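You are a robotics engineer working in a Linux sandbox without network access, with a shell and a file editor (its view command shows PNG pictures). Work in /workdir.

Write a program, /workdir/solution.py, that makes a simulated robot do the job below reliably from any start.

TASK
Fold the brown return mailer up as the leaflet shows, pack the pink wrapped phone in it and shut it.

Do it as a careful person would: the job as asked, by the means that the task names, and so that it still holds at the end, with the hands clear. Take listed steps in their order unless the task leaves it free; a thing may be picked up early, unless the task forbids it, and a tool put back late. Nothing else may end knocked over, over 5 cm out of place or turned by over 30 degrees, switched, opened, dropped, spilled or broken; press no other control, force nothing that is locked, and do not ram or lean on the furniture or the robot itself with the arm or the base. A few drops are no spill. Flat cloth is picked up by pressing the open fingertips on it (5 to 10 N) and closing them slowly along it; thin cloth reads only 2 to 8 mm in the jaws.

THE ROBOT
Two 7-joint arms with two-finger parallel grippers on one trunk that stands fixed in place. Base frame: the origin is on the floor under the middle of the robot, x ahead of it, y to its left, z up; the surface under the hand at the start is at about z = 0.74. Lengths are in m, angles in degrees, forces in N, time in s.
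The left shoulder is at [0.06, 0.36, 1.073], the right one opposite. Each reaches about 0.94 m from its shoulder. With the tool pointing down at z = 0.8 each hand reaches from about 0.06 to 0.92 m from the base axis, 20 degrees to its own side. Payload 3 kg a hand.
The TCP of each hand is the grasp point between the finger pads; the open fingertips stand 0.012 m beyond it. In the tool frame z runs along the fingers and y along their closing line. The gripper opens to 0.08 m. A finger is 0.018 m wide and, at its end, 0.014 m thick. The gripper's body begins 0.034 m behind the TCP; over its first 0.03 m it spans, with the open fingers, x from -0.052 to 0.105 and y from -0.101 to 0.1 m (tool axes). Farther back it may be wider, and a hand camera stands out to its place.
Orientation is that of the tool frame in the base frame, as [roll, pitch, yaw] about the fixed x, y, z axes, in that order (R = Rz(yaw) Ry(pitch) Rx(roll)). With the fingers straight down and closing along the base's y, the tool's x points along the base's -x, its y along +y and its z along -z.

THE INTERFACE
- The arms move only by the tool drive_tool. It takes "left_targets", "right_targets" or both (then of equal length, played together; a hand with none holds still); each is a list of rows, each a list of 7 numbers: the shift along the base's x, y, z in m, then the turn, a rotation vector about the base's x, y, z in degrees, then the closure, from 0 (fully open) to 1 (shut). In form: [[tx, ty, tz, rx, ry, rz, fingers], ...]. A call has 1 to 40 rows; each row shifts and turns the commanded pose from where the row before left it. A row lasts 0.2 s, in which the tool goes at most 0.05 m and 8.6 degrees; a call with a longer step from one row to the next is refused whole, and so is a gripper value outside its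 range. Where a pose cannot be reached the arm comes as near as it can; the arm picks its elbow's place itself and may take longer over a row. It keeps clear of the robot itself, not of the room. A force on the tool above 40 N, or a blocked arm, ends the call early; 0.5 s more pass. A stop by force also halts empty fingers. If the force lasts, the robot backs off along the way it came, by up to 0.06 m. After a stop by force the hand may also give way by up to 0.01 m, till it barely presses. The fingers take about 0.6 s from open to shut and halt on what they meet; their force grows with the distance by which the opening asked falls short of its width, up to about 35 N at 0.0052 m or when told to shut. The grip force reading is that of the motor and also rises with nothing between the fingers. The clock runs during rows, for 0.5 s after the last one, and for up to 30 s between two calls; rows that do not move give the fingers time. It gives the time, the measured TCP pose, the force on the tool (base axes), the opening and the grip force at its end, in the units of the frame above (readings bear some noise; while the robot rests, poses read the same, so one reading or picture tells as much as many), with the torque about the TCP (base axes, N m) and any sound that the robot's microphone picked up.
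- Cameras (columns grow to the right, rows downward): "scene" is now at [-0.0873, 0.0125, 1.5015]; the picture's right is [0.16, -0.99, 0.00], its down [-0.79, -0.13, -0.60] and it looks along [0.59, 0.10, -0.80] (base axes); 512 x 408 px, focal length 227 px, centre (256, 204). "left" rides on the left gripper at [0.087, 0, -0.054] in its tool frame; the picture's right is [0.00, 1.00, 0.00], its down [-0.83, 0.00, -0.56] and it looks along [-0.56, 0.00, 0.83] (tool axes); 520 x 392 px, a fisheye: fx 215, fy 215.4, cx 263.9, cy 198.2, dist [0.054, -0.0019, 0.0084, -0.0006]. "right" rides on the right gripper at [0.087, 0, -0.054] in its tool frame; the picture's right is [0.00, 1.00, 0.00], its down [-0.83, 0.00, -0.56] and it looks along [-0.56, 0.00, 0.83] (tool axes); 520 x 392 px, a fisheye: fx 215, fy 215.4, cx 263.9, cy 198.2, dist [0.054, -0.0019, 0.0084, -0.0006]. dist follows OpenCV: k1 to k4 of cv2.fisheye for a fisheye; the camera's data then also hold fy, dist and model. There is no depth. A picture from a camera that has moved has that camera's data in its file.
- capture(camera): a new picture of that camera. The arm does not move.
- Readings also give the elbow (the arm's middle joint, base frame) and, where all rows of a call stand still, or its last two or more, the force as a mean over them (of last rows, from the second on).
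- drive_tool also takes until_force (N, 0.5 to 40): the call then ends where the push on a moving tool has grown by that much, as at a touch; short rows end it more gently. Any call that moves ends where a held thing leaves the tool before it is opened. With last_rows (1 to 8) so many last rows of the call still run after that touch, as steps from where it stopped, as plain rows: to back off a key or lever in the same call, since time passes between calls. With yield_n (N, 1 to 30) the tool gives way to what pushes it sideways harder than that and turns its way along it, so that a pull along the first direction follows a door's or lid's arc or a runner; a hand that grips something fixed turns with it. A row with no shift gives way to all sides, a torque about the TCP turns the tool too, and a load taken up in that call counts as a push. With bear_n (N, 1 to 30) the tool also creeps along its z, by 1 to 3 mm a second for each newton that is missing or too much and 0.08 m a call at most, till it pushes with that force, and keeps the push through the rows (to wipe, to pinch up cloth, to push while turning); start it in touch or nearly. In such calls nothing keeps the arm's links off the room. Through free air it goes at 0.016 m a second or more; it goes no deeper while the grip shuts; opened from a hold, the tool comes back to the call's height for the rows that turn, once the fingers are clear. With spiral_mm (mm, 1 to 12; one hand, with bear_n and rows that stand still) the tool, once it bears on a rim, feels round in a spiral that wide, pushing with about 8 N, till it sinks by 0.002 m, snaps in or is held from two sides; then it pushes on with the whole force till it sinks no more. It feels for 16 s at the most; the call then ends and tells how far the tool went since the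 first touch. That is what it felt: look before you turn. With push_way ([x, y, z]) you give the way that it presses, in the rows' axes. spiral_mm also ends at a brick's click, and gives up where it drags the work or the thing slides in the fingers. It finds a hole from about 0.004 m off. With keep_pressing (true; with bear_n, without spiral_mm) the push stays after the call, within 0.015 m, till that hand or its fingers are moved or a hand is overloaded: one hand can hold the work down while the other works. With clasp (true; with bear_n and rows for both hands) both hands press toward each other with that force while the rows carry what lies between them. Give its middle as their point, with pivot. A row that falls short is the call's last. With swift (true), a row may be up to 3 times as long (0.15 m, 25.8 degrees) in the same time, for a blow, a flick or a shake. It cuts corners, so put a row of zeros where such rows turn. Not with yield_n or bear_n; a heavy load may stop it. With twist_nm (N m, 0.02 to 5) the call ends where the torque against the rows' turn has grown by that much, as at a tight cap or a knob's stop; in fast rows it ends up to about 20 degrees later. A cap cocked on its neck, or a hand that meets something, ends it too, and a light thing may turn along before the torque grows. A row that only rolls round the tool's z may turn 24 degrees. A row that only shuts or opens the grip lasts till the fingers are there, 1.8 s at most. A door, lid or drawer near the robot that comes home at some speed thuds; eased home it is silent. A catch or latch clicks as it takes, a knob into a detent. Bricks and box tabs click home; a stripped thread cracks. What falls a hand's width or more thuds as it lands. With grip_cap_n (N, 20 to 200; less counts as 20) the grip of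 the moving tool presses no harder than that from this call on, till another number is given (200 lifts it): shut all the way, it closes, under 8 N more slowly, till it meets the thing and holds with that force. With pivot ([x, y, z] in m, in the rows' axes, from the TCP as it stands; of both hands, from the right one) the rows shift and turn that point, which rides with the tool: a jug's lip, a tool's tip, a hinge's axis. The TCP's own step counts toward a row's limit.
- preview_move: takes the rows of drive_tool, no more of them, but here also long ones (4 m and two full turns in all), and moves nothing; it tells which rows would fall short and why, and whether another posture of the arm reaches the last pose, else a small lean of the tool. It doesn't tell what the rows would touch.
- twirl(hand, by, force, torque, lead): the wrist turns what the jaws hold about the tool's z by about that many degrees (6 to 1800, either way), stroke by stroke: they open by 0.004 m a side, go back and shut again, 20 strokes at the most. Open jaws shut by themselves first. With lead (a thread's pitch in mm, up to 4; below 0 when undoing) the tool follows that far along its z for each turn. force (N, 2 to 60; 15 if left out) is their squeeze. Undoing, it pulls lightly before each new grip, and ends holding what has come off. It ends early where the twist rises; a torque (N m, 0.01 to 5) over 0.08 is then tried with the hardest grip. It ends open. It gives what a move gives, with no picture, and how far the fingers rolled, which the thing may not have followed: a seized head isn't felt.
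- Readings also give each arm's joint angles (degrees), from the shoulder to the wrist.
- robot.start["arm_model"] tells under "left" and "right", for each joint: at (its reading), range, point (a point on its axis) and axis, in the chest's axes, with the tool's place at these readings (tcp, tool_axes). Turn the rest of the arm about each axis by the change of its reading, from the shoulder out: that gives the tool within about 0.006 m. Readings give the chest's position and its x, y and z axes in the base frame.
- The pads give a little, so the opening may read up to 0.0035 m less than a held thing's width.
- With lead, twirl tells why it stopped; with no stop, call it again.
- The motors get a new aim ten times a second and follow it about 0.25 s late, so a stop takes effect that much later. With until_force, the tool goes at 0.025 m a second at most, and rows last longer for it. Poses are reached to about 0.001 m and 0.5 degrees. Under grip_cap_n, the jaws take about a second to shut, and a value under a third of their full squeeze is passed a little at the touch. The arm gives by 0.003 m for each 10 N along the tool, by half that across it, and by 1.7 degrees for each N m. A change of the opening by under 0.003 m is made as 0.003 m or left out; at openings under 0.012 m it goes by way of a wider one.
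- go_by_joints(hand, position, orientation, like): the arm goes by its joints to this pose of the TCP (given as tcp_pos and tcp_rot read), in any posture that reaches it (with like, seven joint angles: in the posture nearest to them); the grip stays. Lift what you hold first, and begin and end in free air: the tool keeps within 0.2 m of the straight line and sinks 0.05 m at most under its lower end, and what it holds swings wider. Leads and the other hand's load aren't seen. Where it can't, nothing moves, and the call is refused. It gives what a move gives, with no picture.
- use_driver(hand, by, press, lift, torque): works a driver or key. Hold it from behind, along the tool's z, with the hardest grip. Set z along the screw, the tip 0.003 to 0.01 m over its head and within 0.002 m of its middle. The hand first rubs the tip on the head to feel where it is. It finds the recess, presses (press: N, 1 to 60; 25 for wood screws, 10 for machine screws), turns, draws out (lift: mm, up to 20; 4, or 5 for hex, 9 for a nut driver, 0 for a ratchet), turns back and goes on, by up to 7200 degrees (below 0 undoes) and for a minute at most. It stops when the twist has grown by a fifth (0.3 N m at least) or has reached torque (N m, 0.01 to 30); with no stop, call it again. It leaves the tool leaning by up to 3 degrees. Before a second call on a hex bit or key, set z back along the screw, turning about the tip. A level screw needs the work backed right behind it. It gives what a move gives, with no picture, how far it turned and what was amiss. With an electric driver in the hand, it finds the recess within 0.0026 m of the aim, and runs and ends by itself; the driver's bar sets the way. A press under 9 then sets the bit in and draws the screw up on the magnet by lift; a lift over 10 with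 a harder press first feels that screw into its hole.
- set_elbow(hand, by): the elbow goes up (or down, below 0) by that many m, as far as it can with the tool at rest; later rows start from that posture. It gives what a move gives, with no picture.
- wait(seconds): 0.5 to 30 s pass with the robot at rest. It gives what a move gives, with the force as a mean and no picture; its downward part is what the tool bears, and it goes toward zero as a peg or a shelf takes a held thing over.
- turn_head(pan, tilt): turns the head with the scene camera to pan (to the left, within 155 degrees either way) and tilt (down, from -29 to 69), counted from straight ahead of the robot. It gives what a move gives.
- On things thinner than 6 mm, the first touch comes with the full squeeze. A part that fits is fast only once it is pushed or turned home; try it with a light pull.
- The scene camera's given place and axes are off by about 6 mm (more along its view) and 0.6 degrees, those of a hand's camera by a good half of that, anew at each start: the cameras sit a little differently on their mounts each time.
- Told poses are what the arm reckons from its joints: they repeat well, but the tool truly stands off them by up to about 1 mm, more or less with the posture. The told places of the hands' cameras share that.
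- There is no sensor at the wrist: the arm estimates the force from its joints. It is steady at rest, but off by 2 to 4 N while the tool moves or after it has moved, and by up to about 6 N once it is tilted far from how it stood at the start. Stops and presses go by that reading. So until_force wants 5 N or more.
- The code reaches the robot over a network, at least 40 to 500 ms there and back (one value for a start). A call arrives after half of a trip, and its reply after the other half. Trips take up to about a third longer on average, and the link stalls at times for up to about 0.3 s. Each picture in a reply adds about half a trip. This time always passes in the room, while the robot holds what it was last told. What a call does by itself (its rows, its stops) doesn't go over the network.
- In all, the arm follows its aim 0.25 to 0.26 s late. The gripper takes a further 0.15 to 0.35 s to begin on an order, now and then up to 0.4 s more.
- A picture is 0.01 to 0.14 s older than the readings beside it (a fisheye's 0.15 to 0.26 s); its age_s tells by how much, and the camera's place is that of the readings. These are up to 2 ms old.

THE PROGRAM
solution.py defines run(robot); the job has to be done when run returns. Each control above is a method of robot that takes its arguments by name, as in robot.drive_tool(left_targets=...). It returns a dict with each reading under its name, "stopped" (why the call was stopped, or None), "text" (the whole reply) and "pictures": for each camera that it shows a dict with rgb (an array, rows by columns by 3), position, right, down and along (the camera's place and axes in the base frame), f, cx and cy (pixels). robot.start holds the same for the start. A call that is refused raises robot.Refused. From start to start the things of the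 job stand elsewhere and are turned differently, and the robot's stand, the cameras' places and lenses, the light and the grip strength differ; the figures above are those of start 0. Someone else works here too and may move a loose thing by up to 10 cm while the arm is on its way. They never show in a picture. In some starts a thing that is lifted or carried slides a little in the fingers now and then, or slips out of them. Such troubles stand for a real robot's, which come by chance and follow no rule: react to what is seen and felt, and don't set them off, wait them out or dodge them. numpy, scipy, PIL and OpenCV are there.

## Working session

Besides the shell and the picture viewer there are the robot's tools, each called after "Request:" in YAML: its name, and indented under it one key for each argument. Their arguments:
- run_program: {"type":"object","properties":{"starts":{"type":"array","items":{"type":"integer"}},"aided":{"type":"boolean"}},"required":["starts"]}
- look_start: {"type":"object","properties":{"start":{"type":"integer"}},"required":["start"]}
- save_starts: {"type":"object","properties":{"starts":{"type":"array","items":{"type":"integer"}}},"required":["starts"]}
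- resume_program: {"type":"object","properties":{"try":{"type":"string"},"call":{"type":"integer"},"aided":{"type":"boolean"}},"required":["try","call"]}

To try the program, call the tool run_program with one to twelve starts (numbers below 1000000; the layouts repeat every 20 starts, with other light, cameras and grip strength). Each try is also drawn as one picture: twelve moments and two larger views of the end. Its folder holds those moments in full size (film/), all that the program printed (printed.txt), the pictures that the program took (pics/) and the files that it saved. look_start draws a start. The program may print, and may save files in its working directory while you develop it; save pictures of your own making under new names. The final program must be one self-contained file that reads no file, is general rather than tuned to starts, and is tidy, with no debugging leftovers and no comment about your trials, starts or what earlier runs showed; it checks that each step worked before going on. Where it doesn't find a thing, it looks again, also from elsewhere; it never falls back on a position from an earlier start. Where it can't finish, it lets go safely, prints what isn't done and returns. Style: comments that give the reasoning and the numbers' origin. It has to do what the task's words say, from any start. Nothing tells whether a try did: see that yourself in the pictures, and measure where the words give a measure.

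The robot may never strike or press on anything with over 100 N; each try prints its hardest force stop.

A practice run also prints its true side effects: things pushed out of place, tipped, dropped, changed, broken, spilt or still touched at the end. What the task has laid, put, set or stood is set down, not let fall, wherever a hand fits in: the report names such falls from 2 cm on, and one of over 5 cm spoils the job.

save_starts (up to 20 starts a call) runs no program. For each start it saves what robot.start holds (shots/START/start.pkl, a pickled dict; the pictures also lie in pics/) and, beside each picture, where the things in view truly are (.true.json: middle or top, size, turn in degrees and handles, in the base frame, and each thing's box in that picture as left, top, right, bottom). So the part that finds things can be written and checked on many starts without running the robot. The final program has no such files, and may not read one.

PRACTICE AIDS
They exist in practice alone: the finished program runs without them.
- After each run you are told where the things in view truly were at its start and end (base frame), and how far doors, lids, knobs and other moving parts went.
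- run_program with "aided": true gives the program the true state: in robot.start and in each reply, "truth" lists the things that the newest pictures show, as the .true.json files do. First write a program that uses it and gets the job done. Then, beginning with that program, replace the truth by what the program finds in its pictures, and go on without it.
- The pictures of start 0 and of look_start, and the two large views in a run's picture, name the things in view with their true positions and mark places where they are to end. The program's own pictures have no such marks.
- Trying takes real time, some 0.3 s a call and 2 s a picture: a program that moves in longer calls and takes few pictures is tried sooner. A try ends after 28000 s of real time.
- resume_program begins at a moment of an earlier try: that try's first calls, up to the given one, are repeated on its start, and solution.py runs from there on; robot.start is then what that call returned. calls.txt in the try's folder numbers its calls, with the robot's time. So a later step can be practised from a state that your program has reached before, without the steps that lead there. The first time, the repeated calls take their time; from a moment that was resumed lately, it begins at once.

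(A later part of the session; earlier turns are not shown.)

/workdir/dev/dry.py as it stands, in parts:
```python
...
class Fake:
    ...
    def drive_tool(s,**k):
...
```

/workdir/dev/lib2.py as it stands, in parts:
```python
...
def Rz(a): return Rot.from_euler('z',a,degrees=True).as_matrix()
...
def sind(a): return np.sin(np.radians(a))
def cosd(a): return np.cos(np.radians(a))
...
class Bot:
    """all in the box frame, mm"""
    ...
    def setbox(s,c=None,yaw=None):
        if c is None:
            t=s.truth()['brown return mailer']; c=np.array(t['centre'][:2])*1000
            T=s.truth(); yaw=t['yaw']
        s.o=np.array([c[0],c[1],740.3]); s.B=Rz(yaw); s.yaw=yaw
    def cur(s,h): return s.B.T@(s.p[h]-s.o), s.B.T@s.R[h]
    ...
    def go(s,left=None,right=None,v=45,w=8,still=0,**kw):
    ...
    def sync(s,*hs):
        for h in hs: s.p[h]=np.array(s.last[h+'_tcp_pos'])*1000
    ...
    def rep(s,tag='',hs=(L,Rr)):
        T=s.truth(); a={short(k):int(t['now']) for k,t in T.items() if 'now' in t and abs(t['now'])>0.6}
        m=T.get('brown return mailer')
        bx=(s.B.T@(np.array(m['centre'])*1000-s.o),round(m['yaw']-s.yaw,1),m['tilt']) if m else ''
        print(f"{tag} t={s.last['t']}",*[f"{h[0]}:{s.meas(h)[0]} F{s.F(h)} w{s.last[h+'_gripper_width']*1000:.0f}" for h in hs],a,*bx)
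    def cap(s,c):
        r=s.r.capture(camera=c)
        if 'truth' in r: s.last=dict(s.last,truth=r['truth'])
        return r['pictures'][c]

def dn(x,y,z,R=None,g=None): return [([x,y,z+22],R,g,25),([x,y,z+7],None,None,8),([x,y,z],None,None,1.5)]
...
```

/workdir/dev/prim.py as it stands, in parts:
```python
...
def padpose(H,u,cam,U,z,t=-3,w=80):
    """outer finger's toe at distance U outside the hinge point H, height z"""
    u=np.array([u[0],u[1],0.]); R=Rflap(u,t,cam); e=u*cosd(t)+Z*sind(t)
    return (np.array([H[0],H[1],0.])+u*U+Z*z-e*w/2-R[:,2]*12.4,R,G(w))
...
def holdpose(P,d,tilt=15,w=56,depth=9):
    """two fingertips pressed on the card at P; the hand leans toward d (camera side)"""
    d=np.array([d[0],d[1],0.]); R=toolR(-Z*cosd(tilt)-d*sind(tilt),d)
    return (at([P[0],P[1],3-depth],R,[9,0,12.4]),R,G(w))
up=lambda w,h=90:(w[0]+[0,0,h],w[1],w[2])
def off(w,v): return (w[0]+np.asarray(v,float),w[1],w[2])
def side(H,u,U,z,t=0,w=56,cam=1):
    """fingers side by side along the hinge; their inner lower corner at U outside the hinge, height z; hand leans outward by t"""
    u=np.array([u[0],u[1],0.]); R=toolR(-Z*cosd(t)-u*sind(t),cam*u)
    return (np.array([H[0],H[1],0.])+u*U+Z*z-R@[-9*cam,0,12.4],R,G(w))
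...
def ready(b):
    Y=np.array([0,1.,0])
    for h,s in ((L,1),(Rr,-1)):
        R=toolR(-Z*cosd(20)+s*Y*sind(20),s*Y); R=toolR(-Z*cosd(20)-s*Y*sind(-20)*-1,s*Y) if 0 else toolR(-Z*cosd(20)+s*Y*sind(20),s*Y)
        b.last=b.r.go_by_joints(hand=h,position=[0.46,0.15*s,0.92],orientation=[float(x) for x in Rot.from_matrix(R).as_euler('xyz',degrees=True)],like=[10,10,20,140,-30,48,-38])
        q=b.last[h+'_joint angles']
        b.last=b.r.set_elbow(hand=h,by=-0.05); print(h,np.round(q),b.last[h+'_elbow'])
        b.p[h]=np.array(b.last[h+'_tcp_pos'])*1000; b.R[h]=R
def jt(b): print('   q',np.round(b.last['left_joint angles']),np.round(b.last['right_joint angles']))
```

View /workdir/tmp/a.png

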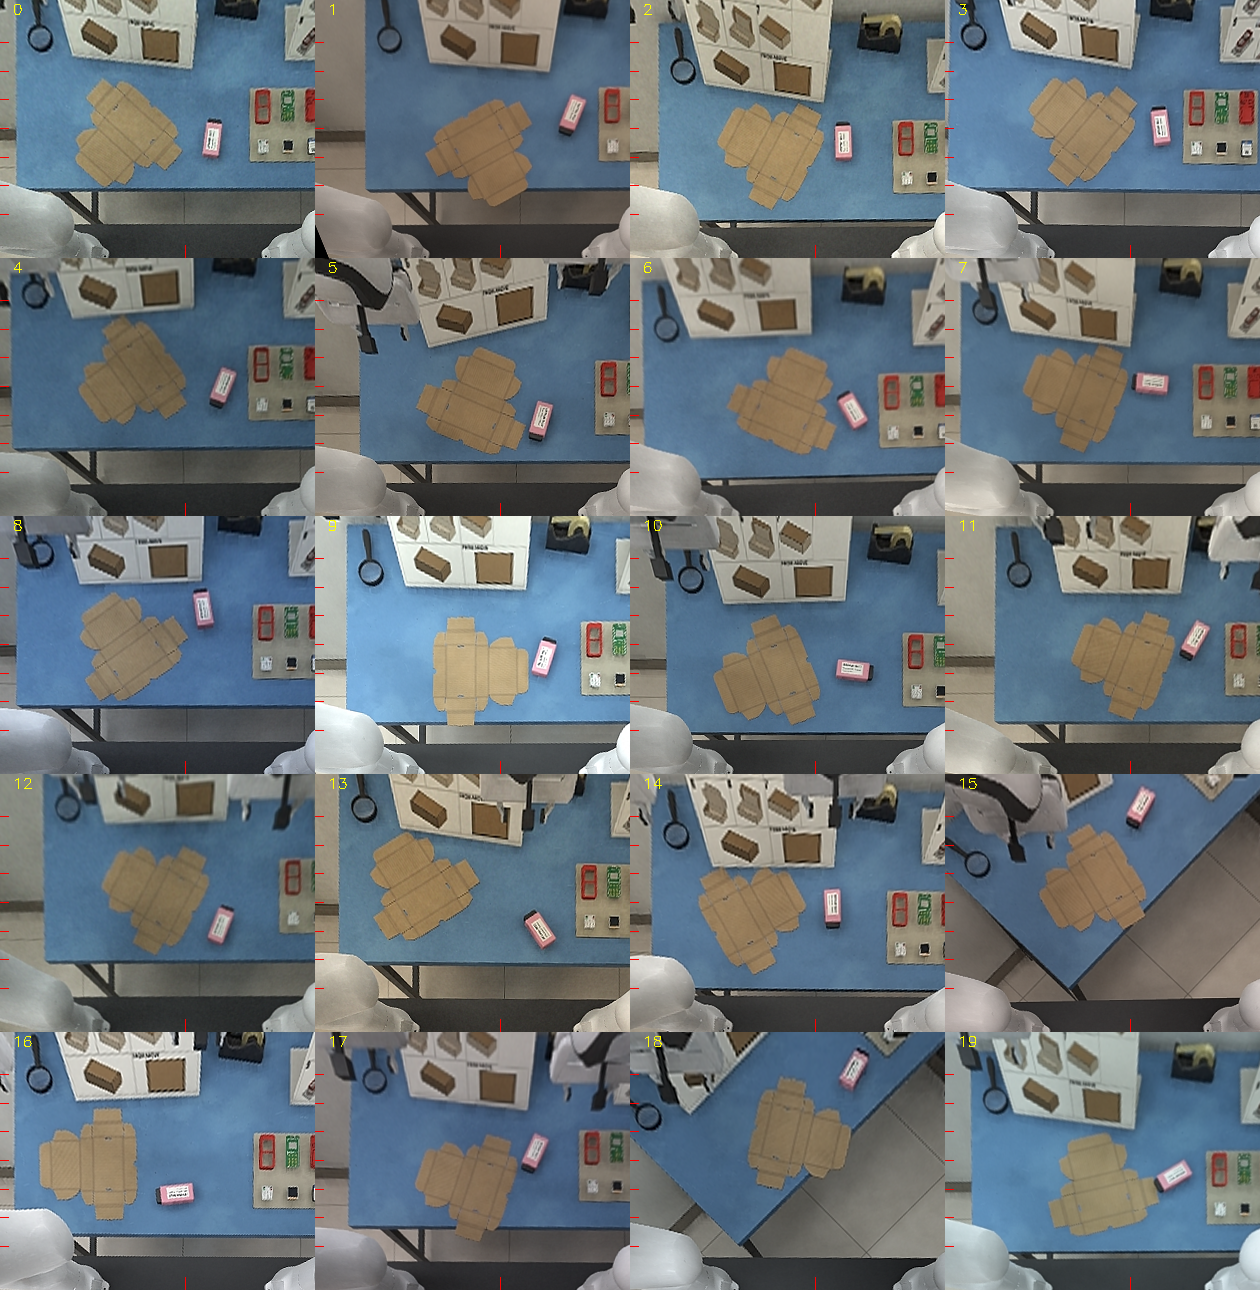

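```bash
cd /workdir; cat >> dev/prim.py <<'E'
def sweep(H,u,Lf,ths,ts,ss,w=56,cam=1):
    """finger sides fold a flap: its edge lies on their face s above the corner, then the corner rides on the flap"""
    W=[]
    for a,t,s in zip(ths,ts,ss):
        e=np.array([cosd(a),sind(a)]); o=np.array([1.5*sind(a),1.5-1.5*cosd(a)])
        C=o+Lf*e-s*np.array([sind(t),cosd(t)]) if a+t<90 else o+(Lf-s)*e
        W.append(side(H,u,C[0],C[1],t,w,cam))
    return W
def way(b,v): return [float(x) for x in b.B@np.asarray(v,float)]
def carry(b,c,yaw,N=6):
    """both hands, clasping, take the box frame's origin to c and turn it to yaw"""
    d=np.array([c[0],c[1],740.3])-b.o; da=(yaw-b.yaw+180)%360-180
    n=int(max(np.linalg.norm(d)/15,abs(da)/4,1))+1
    rows=[[0,0,0,0,0,0,b.g[L]]]*3+[[*map(float,d/n/1000),0,0,float(da/n),b.g[L]]]*n
    pv=(b.o-np.array(b.last['right_tcp_pos'])*1000)/1000; pv[2]=0
    b.last=b.r.drive_tool(left_targets=rows,right_targets=rows,clasp=True,bear_n=N,pivot=[float(x) for x in pv])
    print(b.last['stopped'],[l for l in b.last['text'].split('\n') if not l.startswith(('t:','left_','right_','chest','head'))])
    b.sync(L,Rr)
    for h in (L,Rr): b.R[h]=Rz(da)@b.R[h]
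    b.setbox(c,yaw)
E
cat > dev/e27.py <<'E'
def run(robot):
    b=Bot(robot); b.setbox(); ready(b)
    A={h:side([0,0],[s,0],186.5+6,1.0,-8,44) for h,s in ((L,-1),(Rr,1))}
    b.go(**{h:[up(A[h])] for h in A}); b.go(**{h:dn(*A[h][0])+[side([0,0],[s,0],187,1.0,-8,44)+(3,)] for h,s in ((L,-1),(Rr,1))}); b.rep('at'); jt(b)
    carry(b,[410,30],-90); b.rep('carried'); jt(b)
    b.go(**{h:[(b.cur(h)[0]+[6*s,0,0],None,None,4),(b.cur(h)[0]+[6*s,0,100],)] for h,s in ((L,-1),(Rr,1))}); b.cap('left'); b.rep('up'); b.setbox()
    d=b.o[0]-(281.5+56.5)
    P=side([0,0],[0,1],241,1.0,-5); b.go(left=[up(P)]+dn(*P[0])+[(P[0]-[0,6+d,0],None,None,10),(P[0]-[0,d,0],None,None,6),(P[0]-[0,d,-100],)]); b.cap('left'); b.rep('pulled'); b.setbox()
    H,u=[0,-51.4],[0,-1]
    th=np.arange(0,166,7.5); W=sweep(H,u,44,th,np.interp(th,[0,70],[45,20]),np.interp(th,[0,60],[16,9]))
    Hp=holdpose([0,48],[0,1],tilt=22,depth=7.5)
    b.go(right=[off(W[0],[0,-25,110]),off(W[0],[0,-25,-8]),off(W[0],[0,-3,-3])],left=[up(Hp)]+dn(*(Hp[0]+[0,0,6]))+[(Hp[0],None,None,3)]); b.rep('down'); jt(b)
    for i in range(0,len(W),2): b.go(right=W[i:i+2]); b.rep(str(th[min(i+1,len(W)-1)]))
    b.go(right=[(b.cur(Rr)[0]+[0,-15,45],),(b.cur(Rr)[0]+[0,-60,60],)],v=15); b.rep('free')
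E
cat dev/lib2.py dev/prim.py dev/e27.py > solution.py
```

```text
(no output)
```

Request:
run_program:
  starts: [13]
  aided: true

```text
start 13: the program ran to its end; ended at 34 s after 12 calls; force stops 0; side effects: return box is still touched; picture: runs/041_start13/film.png
truly, at the start (base frame, m): brown return mailer middle [0.504, 0.242, 0.741], turned -57.0 degrees; pink wrapped phone middle [0.4, -0.144, 0.751], turned 35.0 degrees; brown return mailer inside top [0.507, 0.244, 0.743], turned -57.0 degrees; brown return mailer right front ear middle [0.504, 0.109, 0.741], turned to -0.0 degrees (shut 90.0, open 0.0); brown return mailer right inner wall middle [0.595, 0.102, 0.741], turned to 0.0 degrees (shut 90.0, open 0.0); brown return mailer right wall top middle [0.581, 0.123, 0.741], turned to 0.0 degrees (shut 90.0, open 0.0); brown return mailer right outer wall middle [0.567, 0.145, 0.741], turned to -0.0 degrees (shut 90.0, open 0.0); brown return mailer left inner wall middle [0.413, 0.382, 0.741], turned to 0.0 degrees (shut 90.0, open 0.0); brown return mailer left wall top middle [0.427, 0.361, 0.741], turned to 0.0 degrees (shut 90.0, open 0.0); red front shell middle [0.564, -0.318, 0.751], turned -90.0 degrees; brown return mailer left back ear middle [0.504, 0.376, 0.741], turned to 0.0 degrees (shut 90.0, open 0.0); brown return mailer left outer wall middle [0.441, 0.34, 0.741], turned to -0.0 degrees (shut 90.0, open 0.0); white keypad middle [0.424, -0.318, 0.756], turned -90.0 degrees; brown return mailer left front ear middle [0.382, 0.297, 0.741], turned to -0.0 degrees (shut 90.0, open 0.0); brown return mailer left lid wing middle [0.575, 0.405, 0.741], turned to 0.0 degrees (shut 90.0, open 0.0);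 brown return mailer right back ear middle [0.626, 0.188, 0.741], turned to 0.0 degrees (shut 90.0, open 0.0)
truly, at the end (base frame, m): brown return mailer middle [0.34, 0.024, 0.742], turned -85.0 degrees; pink wrapped phone middle [0.292, -0.214, 0.751], turned 43.0 degrees; brown return mailer inside top [0.344, 0.025, 0.743], turned -85.0 degrees; brown return mailer back wall middle [0.414, 0.031, 0.742], turned to 0.0 degrees (shut 90.0, open 0.0); brown return mailer front wall middle [0.267, 0.018, 0.742], turned to 0.0 degrees (shut 90.0, open 0.0); brown return mailer lid middle [0.486, 0.038, 0.742], turned to 0.0 degrees (shut 90.0, open 0.0); brown return mailer left back ear middle [0.402, 0.143, 0.742], turned to 0.0 degrees (shut 90.0, open 0.0); brown return mailer right back ear middle [0.423, -0.08, 0.742], turned to 0.0 degrees (shut 90.0, open 0.0); brown return mailer left outer wall middle [0.329, 0.14, 0.742], turned to 0.0 degrees (shut 90.0, open 0.0); brown return mailer left front ear middle [0.257, 0.129, 0.742], turned to 0.0 degrees (shut 90.0, open 0.0); brown return mailer right outer wall middle [0.351, -0.091, 0.742], turned to 0.0 degrees (shut 90.0, open 0.0); brown return mailer right front ear middle [0.278, -0.094, 0.742], turned to 0.0 degrees (shut 90.0, open 0.0); brown return mailer left lid wing middle [0.479, 0.136, 0.742], turned to 0.0 degrees (shut 90.0, open 0.0); brown return mailer right lid wing middle [0.497, -0.059, 0.742], turned to 0.0 degrees (shut 90.0, open 0.0); brown return mailer left wall top middle [0.327, 0.166, 0.742], turned to 0.0 degrees (shut 90.0, open 0.0); brown return mailer right wall top middle [0.353, -0.117, 0.742], turned to -0.0 degrees (shut 90.0, open 0.0)
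truly, parts that move: brown return mailer right front ear turns from 90 (shut) to 0 (open) degrees: -0 at the start, -0 to -0 on the way, 0 at the end; brown return mailer right inner wall turns from 90 (shut) to 0 (open) degrees: 0 at the start, 0 to 0 on the way, 0 at the end; brown return mailer right wall top turns from 90 (shut) to 0 (open) degrees: 0 at the start, -0.1 to 0 on the way, -0 at the end; brown return mailer right outer wall turns from 90 (shut) to 0 (open) degrees: -0 at the start, -0 to -0 on the way, 0 at the end; brown return mailer left inner wall turns from 90 (shut) to 0 (open) degrees: 0 at the start, 0 to 0 on the way, -0 at the end; brown return mailer left wall top turns from 90 (shut) to 0 (open) degrees: 0 at the start, 0 to 0 on the way, 0 at the end; brown return mailer left back ear turns from 90 (shut) to 0 (open) degrees: 0 at the start, 0 to 0 on the way, 0 at the end; brown return mailer left outer wall turns from 90 (shut) to 0 (open) degrees: -0 at the start, -0 to 0.1 on the way, 0 at the end
left [ 13.   4.  20. 138. -23.  52. -41.] [0.239, 0.4431, 1.3328]
right [ 15.   3.  18. 138. -23.  52. -41.] [0.239, -0.4431, 1.333]
at t=15.1 l:[-194.1    0.9   14.1] F[-1.8  1.6  1.1] w44 r:[195.5  -0.3  14.1] F[ 3.9 -0.4 -2.2] w44 {} [0.5 0.8 0.7] 0.0 0
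   q [-84.  44.  62. 152. -87.  46.  -2.] [  2.  72.  54.  80. -70.  65. -50.]
None ["left joints allow a turn about the tool's z of: [200.0, -130.0]", "right joints allow a turn about the tool's z of: [130.0, -200.0]"]
carried t=19.5 l:[-197.5   -1.4   14.5] F[-1.1  1.7  0. ] w44 r:[196.9  -0.3  14.5] F[ 1.  -0.9 -0.1] w44 {} [ 0.  18.   1.7] 5.0 0
   q [-55.  50.  63. 148. -88.  52.  -8.] [-34.  40.  53. 144. -76.  40.  -5.]
up t=21.3 l:[-204.2   -1.6  113.7] F[0.5 1.5 1.4] w44 r:[203.   -1.  113.9] F[-0.5  0.2 -0.2] w44 {} [ 0.  18.   1.7] 5.0 0
pulled t=29.9 l:[ -2.4 159.  113. ] F[0.9 1.6 0.5] w56 r:[200.7 -36.2 113.9] F[ 0.2 -1.  -1.9] w44 {} [ -2.7 -88.1   1.7] 0.0 0
   ## table -55 cam right row 16
   !! ["right hand out of reach, approached as far as the arm can: row 15 (row 15: the arm would meet the robot's body; short by 0.015 m and 0.0 degrees)"]
STOPPED None
```

```bash
cd /workdir; cat > dev/e28.py <<'E'
def run(robot):
    b=Bot(robot); b.setbox([236,0],-90.)
    b.go(left=[([-250,150,200],)])
    H,u=[0,-51.4],[0,-1]
    b.go(right=[off(side(H,u,44,0,0),[0,60,110])])
    def pv(w):
        p=b.o+b.B@w[0]; rv=Rot.from_matrix(b.B@w[1]@b.R[Rr].T).as_rotvec(degrees=True)
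        t=robot.preview_move(right_targets=[[*map(float,(p-b.p[Rr])/1000),*map(float,rv),0.3]])['text']
        return 'ok' if 'every row' in t else t[:110]
    for x in (-80,0,60):
        for t in (10,20,30,40): print('side',x,t,pv(side([x,-51.4],u,38,-15,t)))
    b.go(right=[off(padpose(H,u,[1,0,0],44,0,0),[0,60,110])]); jt(b)
    for x in (-80,0,60):
        for t in (20,30,40): print('pad',x,t,pv(padpose([x,-51.4],u,[1,0,0],38,-15,-t)))
E
cat dev/lib2.py dev/prim.py dev/e28.py > solution.py; cat runs/041_start13/calls.txt | tr '\n' ';'
```

```text
1 1.9 s go_by_joints;2 4.3 s set_elbow;3 6.8 s go_by_joints;4 9.2 s set_elbow;5 12.0 s drive_tool;6 15.1 s drive_tool;7 19.5 s drive_tool;8 21.3 s drive_tool;9 21.4 s capture;10 29.9 s drive_tool;11 30.0 s capture;12 34.0 s drive_tool;
```

Request:
resume_program:
  try: "041_start13"
  call: 4

```text
start 13: the program ran to its end; ended at 19 s after 24 calls; force stops 0; side effects: none; picture: runs/042_start13/film.png
truly, at the start (base frame, m): brown return mailer middle [0.504, 0.242, 0.741], turned -57.0 degrees; pink wrapped phone middle [0.4, -0.144, 0.751], turned 35.0 degrees; brown return mailer inside top [0.507, 0.244, 0.743], turned -57.0 degrees; brown return mailer right front ear middle [0.504, 0.109, 0.741], turned to -0.0 degrees (shut 90.0, open 0.0); brown return mailer right inner wall middle [0.595, 0.102, 0.741], turned to 0.0 degrees (shut 90.0, open 0.0); brown return mailer right wall top middle [0.581, 0.123, 0.741], turned to 0.0 degrees (shut 90.0, open 0.0); brown return mailer right outer wall middle [0.567, 0.145, 0.741], turned to -0.0 degrees (shut 90.0, open 0.0); brown return mailer left inner wall middle [0.413, 0.382, 0.741], turned to 0.0 degrees (shut 90.0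, open 0.0); brown return mailer left wall top middle [0.427, 0.361, 0.741], turned to 0.0 degrees (shut 90.0, open 0.0); red front shell middle [0.564, -0.318, 0.751], turned -90.0 degrees; brown return mailer left back ear middle [0.504, 0.376, 0.741], turned to 0.0 degrees (shut 90.0, open 0.0); brown return mailer left outer wall middle [0.441, 0.34, 0.741], turned to -0.0 degrees (shut 90.0, open 0.0); white keypad middle [0.424, -0.318, 0.756], turned -90.0 degrees; brown return mailer left front ear middle [0.382, 0.297, 0.741], turned to -0.0 degrees (shut 90.0, open 0.0); brown return mailer left lid wing middle [0.575, 0.405, 0.741], turned to 0.0 degrees (shut 90.0, open 0.0); brown return mailer right back ear middle [0.626, 0.188, 0.741], turned to 0.0 degrees (shut 90.0, open 0.0)
truly, at the end (base frame, m): brown return mailer middle [0.504, 0.242, 0.741], turned -57.0 degrees; pink wrapped phone middle [0.4, -0.144, 0.751], turned 35.0 degrees; brown return mailer inside top [0.507, 0.244, 0.743], turned -57.0 degrees; brown return mailer left front ear middle [0.382, 0.297, 0.741], turned to -0.0 degrees (shut 90.0, open 0.0); brown return mailer front wall middle [0.442, 0.202, 0.741], turned to 0.0 degrees (shut 90.0, open 0.0); brown return mailer left outer wall middle [0.441, 0.34, 0.741], turned to -0.0 degrees (shut 90.0, open 0.0); brown return mailer left wall top middle [0.427, 0.361, 0.741], turned to 0.0 degrees (shut 90.0, open 0.0); brown return mailer left inner wall middle [0.413, 0.382, 0.741], turned to 0.0 degrees (shut 90.0, open 0.0); brown return mailer left back ear middle [0.504, 0.376, 0.741], turned to 0.0 degrees (shut 90.0, open 0.0); brown return mailer back wall middle [0.566, 0.283, 0.741], turned to -0.0 degrees (shut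 90.0, open 0.0); brown return mailer right front ear middle [0.504, 0.109, 0.741], turned to -0.0 degrees (shut 90.0, open 0.0); brown return mailer right outer wall middle [0.567, 0.145, 0.741], turned to -0.0 degrees (shut 90.0, open 0.0); brown return mailer right wall top middle [0.581, 0.123, 0.741], turned to 0.0 degrees (shut 90.0, open 0.0); brown return mailer left lid wing middle [0.575, 0.405, 0.741], turned to 0.0 degrees (shut 90.0, open 0.0); brown return mailer right back ear middle [0.626, 0.188, 0.741], turned to 0.0 degrees (shut 90.0, open 0.0); brown return mailer lid middle [0.627, 0.322, 0.741], turned to -0.0 degrees (shut 90.0, open 0.0)
truly, parts that move: brown return mailer right front ear turns from 90 (shut) to 0 (open) degrees: -0 at the start, -0 to -0 on the way, -0 at the end; brown return mailer right inner wall turns from 90 (shut) to 0 (open) degrees: 0 at the start, 0 to 0 on the way, 0 at the end; brown return mailer right wall top turns from 90 (shut) to 0 (open) degrees: 0 at the start, 0 to 0 on the way, 0 at the end; brown return mailer right outer wall turns from 90 (shut) to 0 (open) degrees: -0 at the start, -0 to -0 on the way, -0 at the end; brown return mailer left inner wall turns from 90 (shut) to 0 (open) degrees: 0 at the start, 0 to 0 on the way, 0 at the end; brown return mailer left wall top turns from 90 (shut) to 0 (open) degrees: 0 at the start, 0 to 0 on the way, 0 at the end; brown return mailer left back ear turns from 90 (shut) to 0 (open) degrees: 0 at the start, 0 to 0 on the way, 0 at the end; brown return mailer left outer wall turns from 90 (shut) to 0 (open) degrees: -0 at the start, -0 to -0 on the way, -0 at the end
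20 right hand would fall short: row 1 (row 1: the arm would meet the robot's body; short by 0.032 m and 4.0 degre
side -80 30 right hand would fall short: row 1 (row 1: the arm would meet the robot's body; short by 0.035 m and 6.0 degre
side -80 40 right hand would fall short: row 1 (row 1: the arm would meet the robot's body; short by 0.039 m and 9.0 degre
side 0 10 right hand would fall short: row 1 (row 1: the arm would meet the robot's body; short by 0.025 m and 2.0 degre
side 0 20 right hand would fall short: row 1 (row 1: the arm would meet the robot's body; short by 0.028 m and 4.0 degre
side 0 30 right hand would fall short: row 1 (row 1: the arm would meet the robot's body; short by 0.031 m and 7.0 degre
side 0 40 right hand would fall short: row 1 (row 1: the arm would meet the robot's body; short by 0.034 m and 9.0 degre
side 60 10 right hand would fall short: row 1 (row 1: the arm would meet the robot's body; short by 0.027 m and 2.0 degre
side 60 20 right hand would fall short: row 1 (row 1: the arm would meet the robot's body; short by 0.03 m and 4.0 degree
side 60 30 right hand would fall short: row 1 (row 1: the arm would meet the robot's body; short by 0.033 m and 6.0 degre
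side 60 40 right hand would fall short: row 1 (row 1: the arm would meet the robot's body; short by 0.037 m and 9.0 degre
   q [-87.  43. 113. 154. -58.  76. -22.] [-29.  27.  84. 152. -50.  36.   8.]
pad -80 20 right hand would fall short: row 1 (row 1: the arm would meet the robot's body; short by 0.029 m and 4.0 degre
pad -80 30 right hand would fall short: row 1 (row 1: the arm would meet the robot's body; short by 0.031 m and 6.0 degre
pad -80 40 right hand would fall short: row 1 (row 1: the arm would meet the robot's body; short by 0.033 m and 9.0 degre
pad 0 20 right hand would fall short: row 1 (row 1: the arm would meet the robot's body; short by 0.025 m and 4.0 degre
pad 0 30 right hand would fall short: row 1 (row 1: the arm would meet the robot's body; short by 0.026 m and 6.0 degre
pad 0 40 right hand would fall short: row 1 (row 1: the arm would meet the robot's body; short by 0.028 m and 9.0 degre
pad 60 20 right hand would fall short: row 1 (row 1: the arm would meet the robot's body; short by 0.027 m and 4.0 degre
pad 60 30 right hand would fall short: row 1 (row 1: the arm would meet the robot's body; short by 0.029 m and 6.0 degre
pad 60 40 right hand would fall short: row 1 (row 1: the arm would meet the robot's body; short by 0.031 m and 9.0 degre
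```

```bash
cd /workdir; cat > dev/e29.py <<'E'
def run(robot):
    b=Bot(robot); b.setbox(); ready(b)
    H,u,cam,Lf=[0,-51.4],np.array([0,1.,0]),[-1,0,0],286.4
    P=lambda U,z:padpose(H,u,cam,U,z,-3)
    Hp=holdpose([0,-71],[0,-1],tilt=15,w=64,depth=7.5)
    b.go(left=[up(P(Lf+6,0))],right=[up(Hp)]); b.cap('left'); b.setbox(); b.sync(L,Rr)
    b.go(left=dn(*P(Lf+6,-0.2)[0]),right=dn(*(Hp[0]+[0,0,6]))+[(Hp[0],None,None,3)]); b.rep('down'); jt(b)
    b.go(left=[P(Lf,-0.2)],v=2,still=3,bear_n=9,push_way=way(b,-u)); b.rep('pre')
    b.sync(L); p=b.cur(L)[0]
    arc=lambda A:[(p+u*Lf*(cosd(a)-1)+Z*Lf*sind(a),) for a in A]
    b.go(left=arc([1,3,6,9,12,15]),bear_n=9,push_way=way(b,-u*cosd(8)-Z*sind(8))); b.rep('15')
    b.go(left=arc([18,21,24,27,30]),bear_n=9,push_way=way(b,-u*cosd(22)-Z*sind(22))); b.rep('30')
    b.go(left=arc([33,36,39,42,45]),bear_n=9,push_way=way(b,-u*cosd(37)-Z*sind(37))); b.rep('45')
    b.go(left=arc([48,51,54,57,60]),bear_n=9,push_way=way(b,-u*cosd(52)-Z*sind(52))); b.rep('60')
    b.go(left=[(q[0]+u*3,) for q in arc(range(57,20,-3))]); b.rep('back'); b.cap('scene'); b.rep()
E
cat dev/lib2.py dev/prim.py dev/e29.py > solution.py
```

```text
(no output)
```

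Request:
run_program:
  starts: [17]
  aided: true

```text
start 17: the program ran to its end; ended at 27 s after 14 calls; force stops 0; side effects: return box front is still touched; picture: runs/043_start17/film.png
truly, at the start (base frame, m): brown return mailer middle [0.426, 0.065, 0.741], turned -17.0 degrees; pink wrapped phone middle [0.539, -0.114, 0.751], turned 156.0 degrees; brown return mailer inside top [0.427, 0.068, 0.743], turned -17.0 degrees; red front shell middle [0.564, -0.318, 0.751], turned -90.0 degrees; white keypad middle [0.424, -0.318, 0.756], turned -90.0 degrees; brown return mailer right front ear middle [0.512, -0.038, 0.741], turned to -0.0 degrees (shut 90.0, open 0.0); green keypad board middle [0.564, -0.403, 0.754], turned -90.0 degrees; small display middle [0.424, -0.403, 0.755], turned -90.0 degrees; large parts board middle [0.507, -0.403, 0.746], turned -90.0 degrees; brown return mailer front wall middle [0.405, -0.006, 0.741], turned to 0.0 degrees (shut 90.0, open 0.0); brown return mailer tuck flap middle [0.49, 0.27, 0.741], turned to -0.0 degrees (shut 90.0, open 0.0); brown return mailer right inner wall middle [0.586, 0.016, 0.741], turned to 0.0 degrees (shut 90.0, open 0.0); brown return mailer right wall top middle [0.562, 0.023, 0.741], turned to 0.0 degrees (shut 90.0, open 0.0); brown return mailer lid middle [0.469, 0.205, 0.741], turned to -0.0 degrees (shut 90.0, open 0.0); brown return mailer right outer wall middle [0.537, 0.03, 0.741], turned to -0.0 degrees (shut 90.0, open 0.0); brown return mailer left lid wing middle [0.376, 0.235, 0.741], turned to 0.0 degrees (shut 90.0, open 0.0)
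truly, at the end (base frame, m): brown return mailer middle [0.426, 0.064, 0.741], turned -17.0 degrees; pink wrapped phone middle [0.539, -0.114, 0.751], turned 156.0 degrees; brown return mailer inside top [0.427, 0.068, 0.743], turned -17.0 degrees; brown return mailer front wall middle [0.405, -0.007, 0.741], turned to -0.0 degrees (shut 90.0, open 0.0); brown return mailer lid middle [0.469, 0.204, 0.742], turned to 0.6 degrees (shut 90.0, open 0.0); brown return mailer tuck flap middle [0.489, 0.27, 0.743], turned to 0.7 degrees (shut 90.0, open 0.0); brown return mailer left front ear middle [0.298, 0.027, 0.742], turned to 0.0 degrees (shut 90.0, open 0.0); brown return mailer right front ear middle [0.512, -0.038, 0.742], turned to 0.0 degrees (shut 90.0, open 0.0); brown return mailer back wall middle [0.448, 0.135, 0.742], turned to 0.1 degrees (shut 90.0, open 0.0); brown return mailer left lid wing middle [0.376, 0.234, 0.742], turned to -0.0 degrees (shut 90.0, open 0.0); brown return mailer right lid wing middle [0.563, 0.177, 0.742], turned to -0.0 degrees (shut 90.0, open 0.0); brown return mailer left outer wall middle [0.315, 0.098, 0.742], turned to 0.7 degrees (shut 90.0, open 0.0); brown return mailer right outer wall middle [0.537, 0.03, 0.742], turned to 0.7 degrees (shut 90.0, open 0.0); brown return mailer left wall top middle [0.29, 0.105, 0.742], turned to -0.0 degrees (shut 90.0, open 0.0); brown return mailer right wall top middle [0.562, 0.022, 0.742], turned to -0.0 degrees (shut 90.0, open 0.0); brown return mailer left back ear middle [0.34, 0.166, 0.742], turned to -0.0 degrees (shut 90.0, open 0.0)
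truly, parts that move: brown return mailer right front ear turns from 90 (shut) to 0 (open) degrees: -0 at the start, -0 to -0 on the way, 0 at the end; brown return mailer front wall turns from 90 (shut) to 0 (open) degrees: 0 at the start, 0 to 3.3 on the way, -0 at the end; brown return mailer tuck flap turns from 90 (shut) to 0 (open) degrees: -0 at the start, -0 to 2.4 on the way, 0.7 at the end; brown return mailer right inner wall turns from 90 (shut) to 0 (open) degrees: 0 at the start, 0 to 0 on the way, -0 at the end; brown return mailer right wall top turns from 90 (shut) to 0 (open) degrees: 0 at the start, 0 to 0 on the way, -0 at the end; brown return mailer lid turns from 90 (shut) to 0 (open) degrees: -0 at the start, -0 to 10.5 on the way, 0.6 at the end; brown return mailer right outer wall turns from 90 (shut) to 0 (open) degrees: -0 at the start, -0 to 0.7 on the way, 0.7 at the end; brown return mailer left lid wing turns from 90 (shut) to 0 (open) degrees: 0 at the start, 0 to 0 on the way, -0 at the end
left [ 16.   3.  16. 138. -22.  52. -42.] [0.24, 0.4429, 1.3331]
right [ 20.   3.  12. 138. -22.  52. -42.] [0.2409, -0.4459, 1.331]
down t=14.8 l:[  0.8 202.2  14.9] F[-0.  -0.6  1.1] w80 r:[  0.  -65.1  16.6] F[ 0.2 -2.  14.5] w64 {} [0.  0.  0.7] 0.0 0
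   q [-48.  41.  48. 140. -68.  29.  42.] [-19.  53.  52. 132. -91.  26.  31.]
pre t=16.6 l:[  0.8 194.8  14.4] F[-0.5  7.8  1.2] w80 r:[  0.1 -65.6  16.6] F[ 0.3 -3.4 15.4] w64 {} [ 0.3 -1.   1.7] 0.0 0
15 t=18.4 l:[  0.1 181.2  87.5] F[-0.7  4.  -1.7] w80 r:[  0.1 -65.9  16.6] F[ 0.1 -4.2 15.6] w64 {'fwall': 3, 'tuck': 2, 'lid': 10, 'bwall': 9} [ 0.3 -1.   3.7] 0.0 3
30 t=20.0 l:[  0.3 144.  153.8] F[ 0.   0.9 -2.8] w80 r:[  0.  -65.8  16.6] F[ 0.3 -4.  15.5] w64 {'Lout': 0, 'Rout': 0, 'tuck': 0} [ 0.3 -1.   0.7] 0.0 0
45 t=21.6 l:[  0.   86.4 204.7] F[-1.4 -1.  -0.9] w80 r:[  0.  -65.8  16.6] F[ 0.2 -2.8 14.8] w64 {'Lout': 0, 'Rout': 0} [ 0.3 -1.   0.7] 0.0 0
60 t=23.2 l:[  0.1  16.9 236.9] F[-0.6 -0.7 -2. ] w80 r:[  0.  -65.8  16.6] F[ 0.3 -3.  15. ] w64 {'Lout': 0, 'Rout': 0} [ 0.3 -1.   0.7] 0.0 0
back t=26.4 l:[  0.  144.6  91.5] F[-0.4 -1.2  0. ] w80 r:[  0.  -65.8  16.6] F[ 0.1 -3.4 16.1] w64 {'tuck': 0, 'Lout': 0, 'Rout': 0} [ 0.3 -1.   0.7] 0.0 0
 t=26.4 l:[  0.  144.6  91.5] F[-0.4 -1.2  0. ] w80 r:[  0.  -65.8  16.6] F[ 0.1 -3.4 16.1] w64 {'tuck': 0, 'Lout': 0, 'Rout': 0} [ 0.3 -1.   0.7] 0.0 0
```

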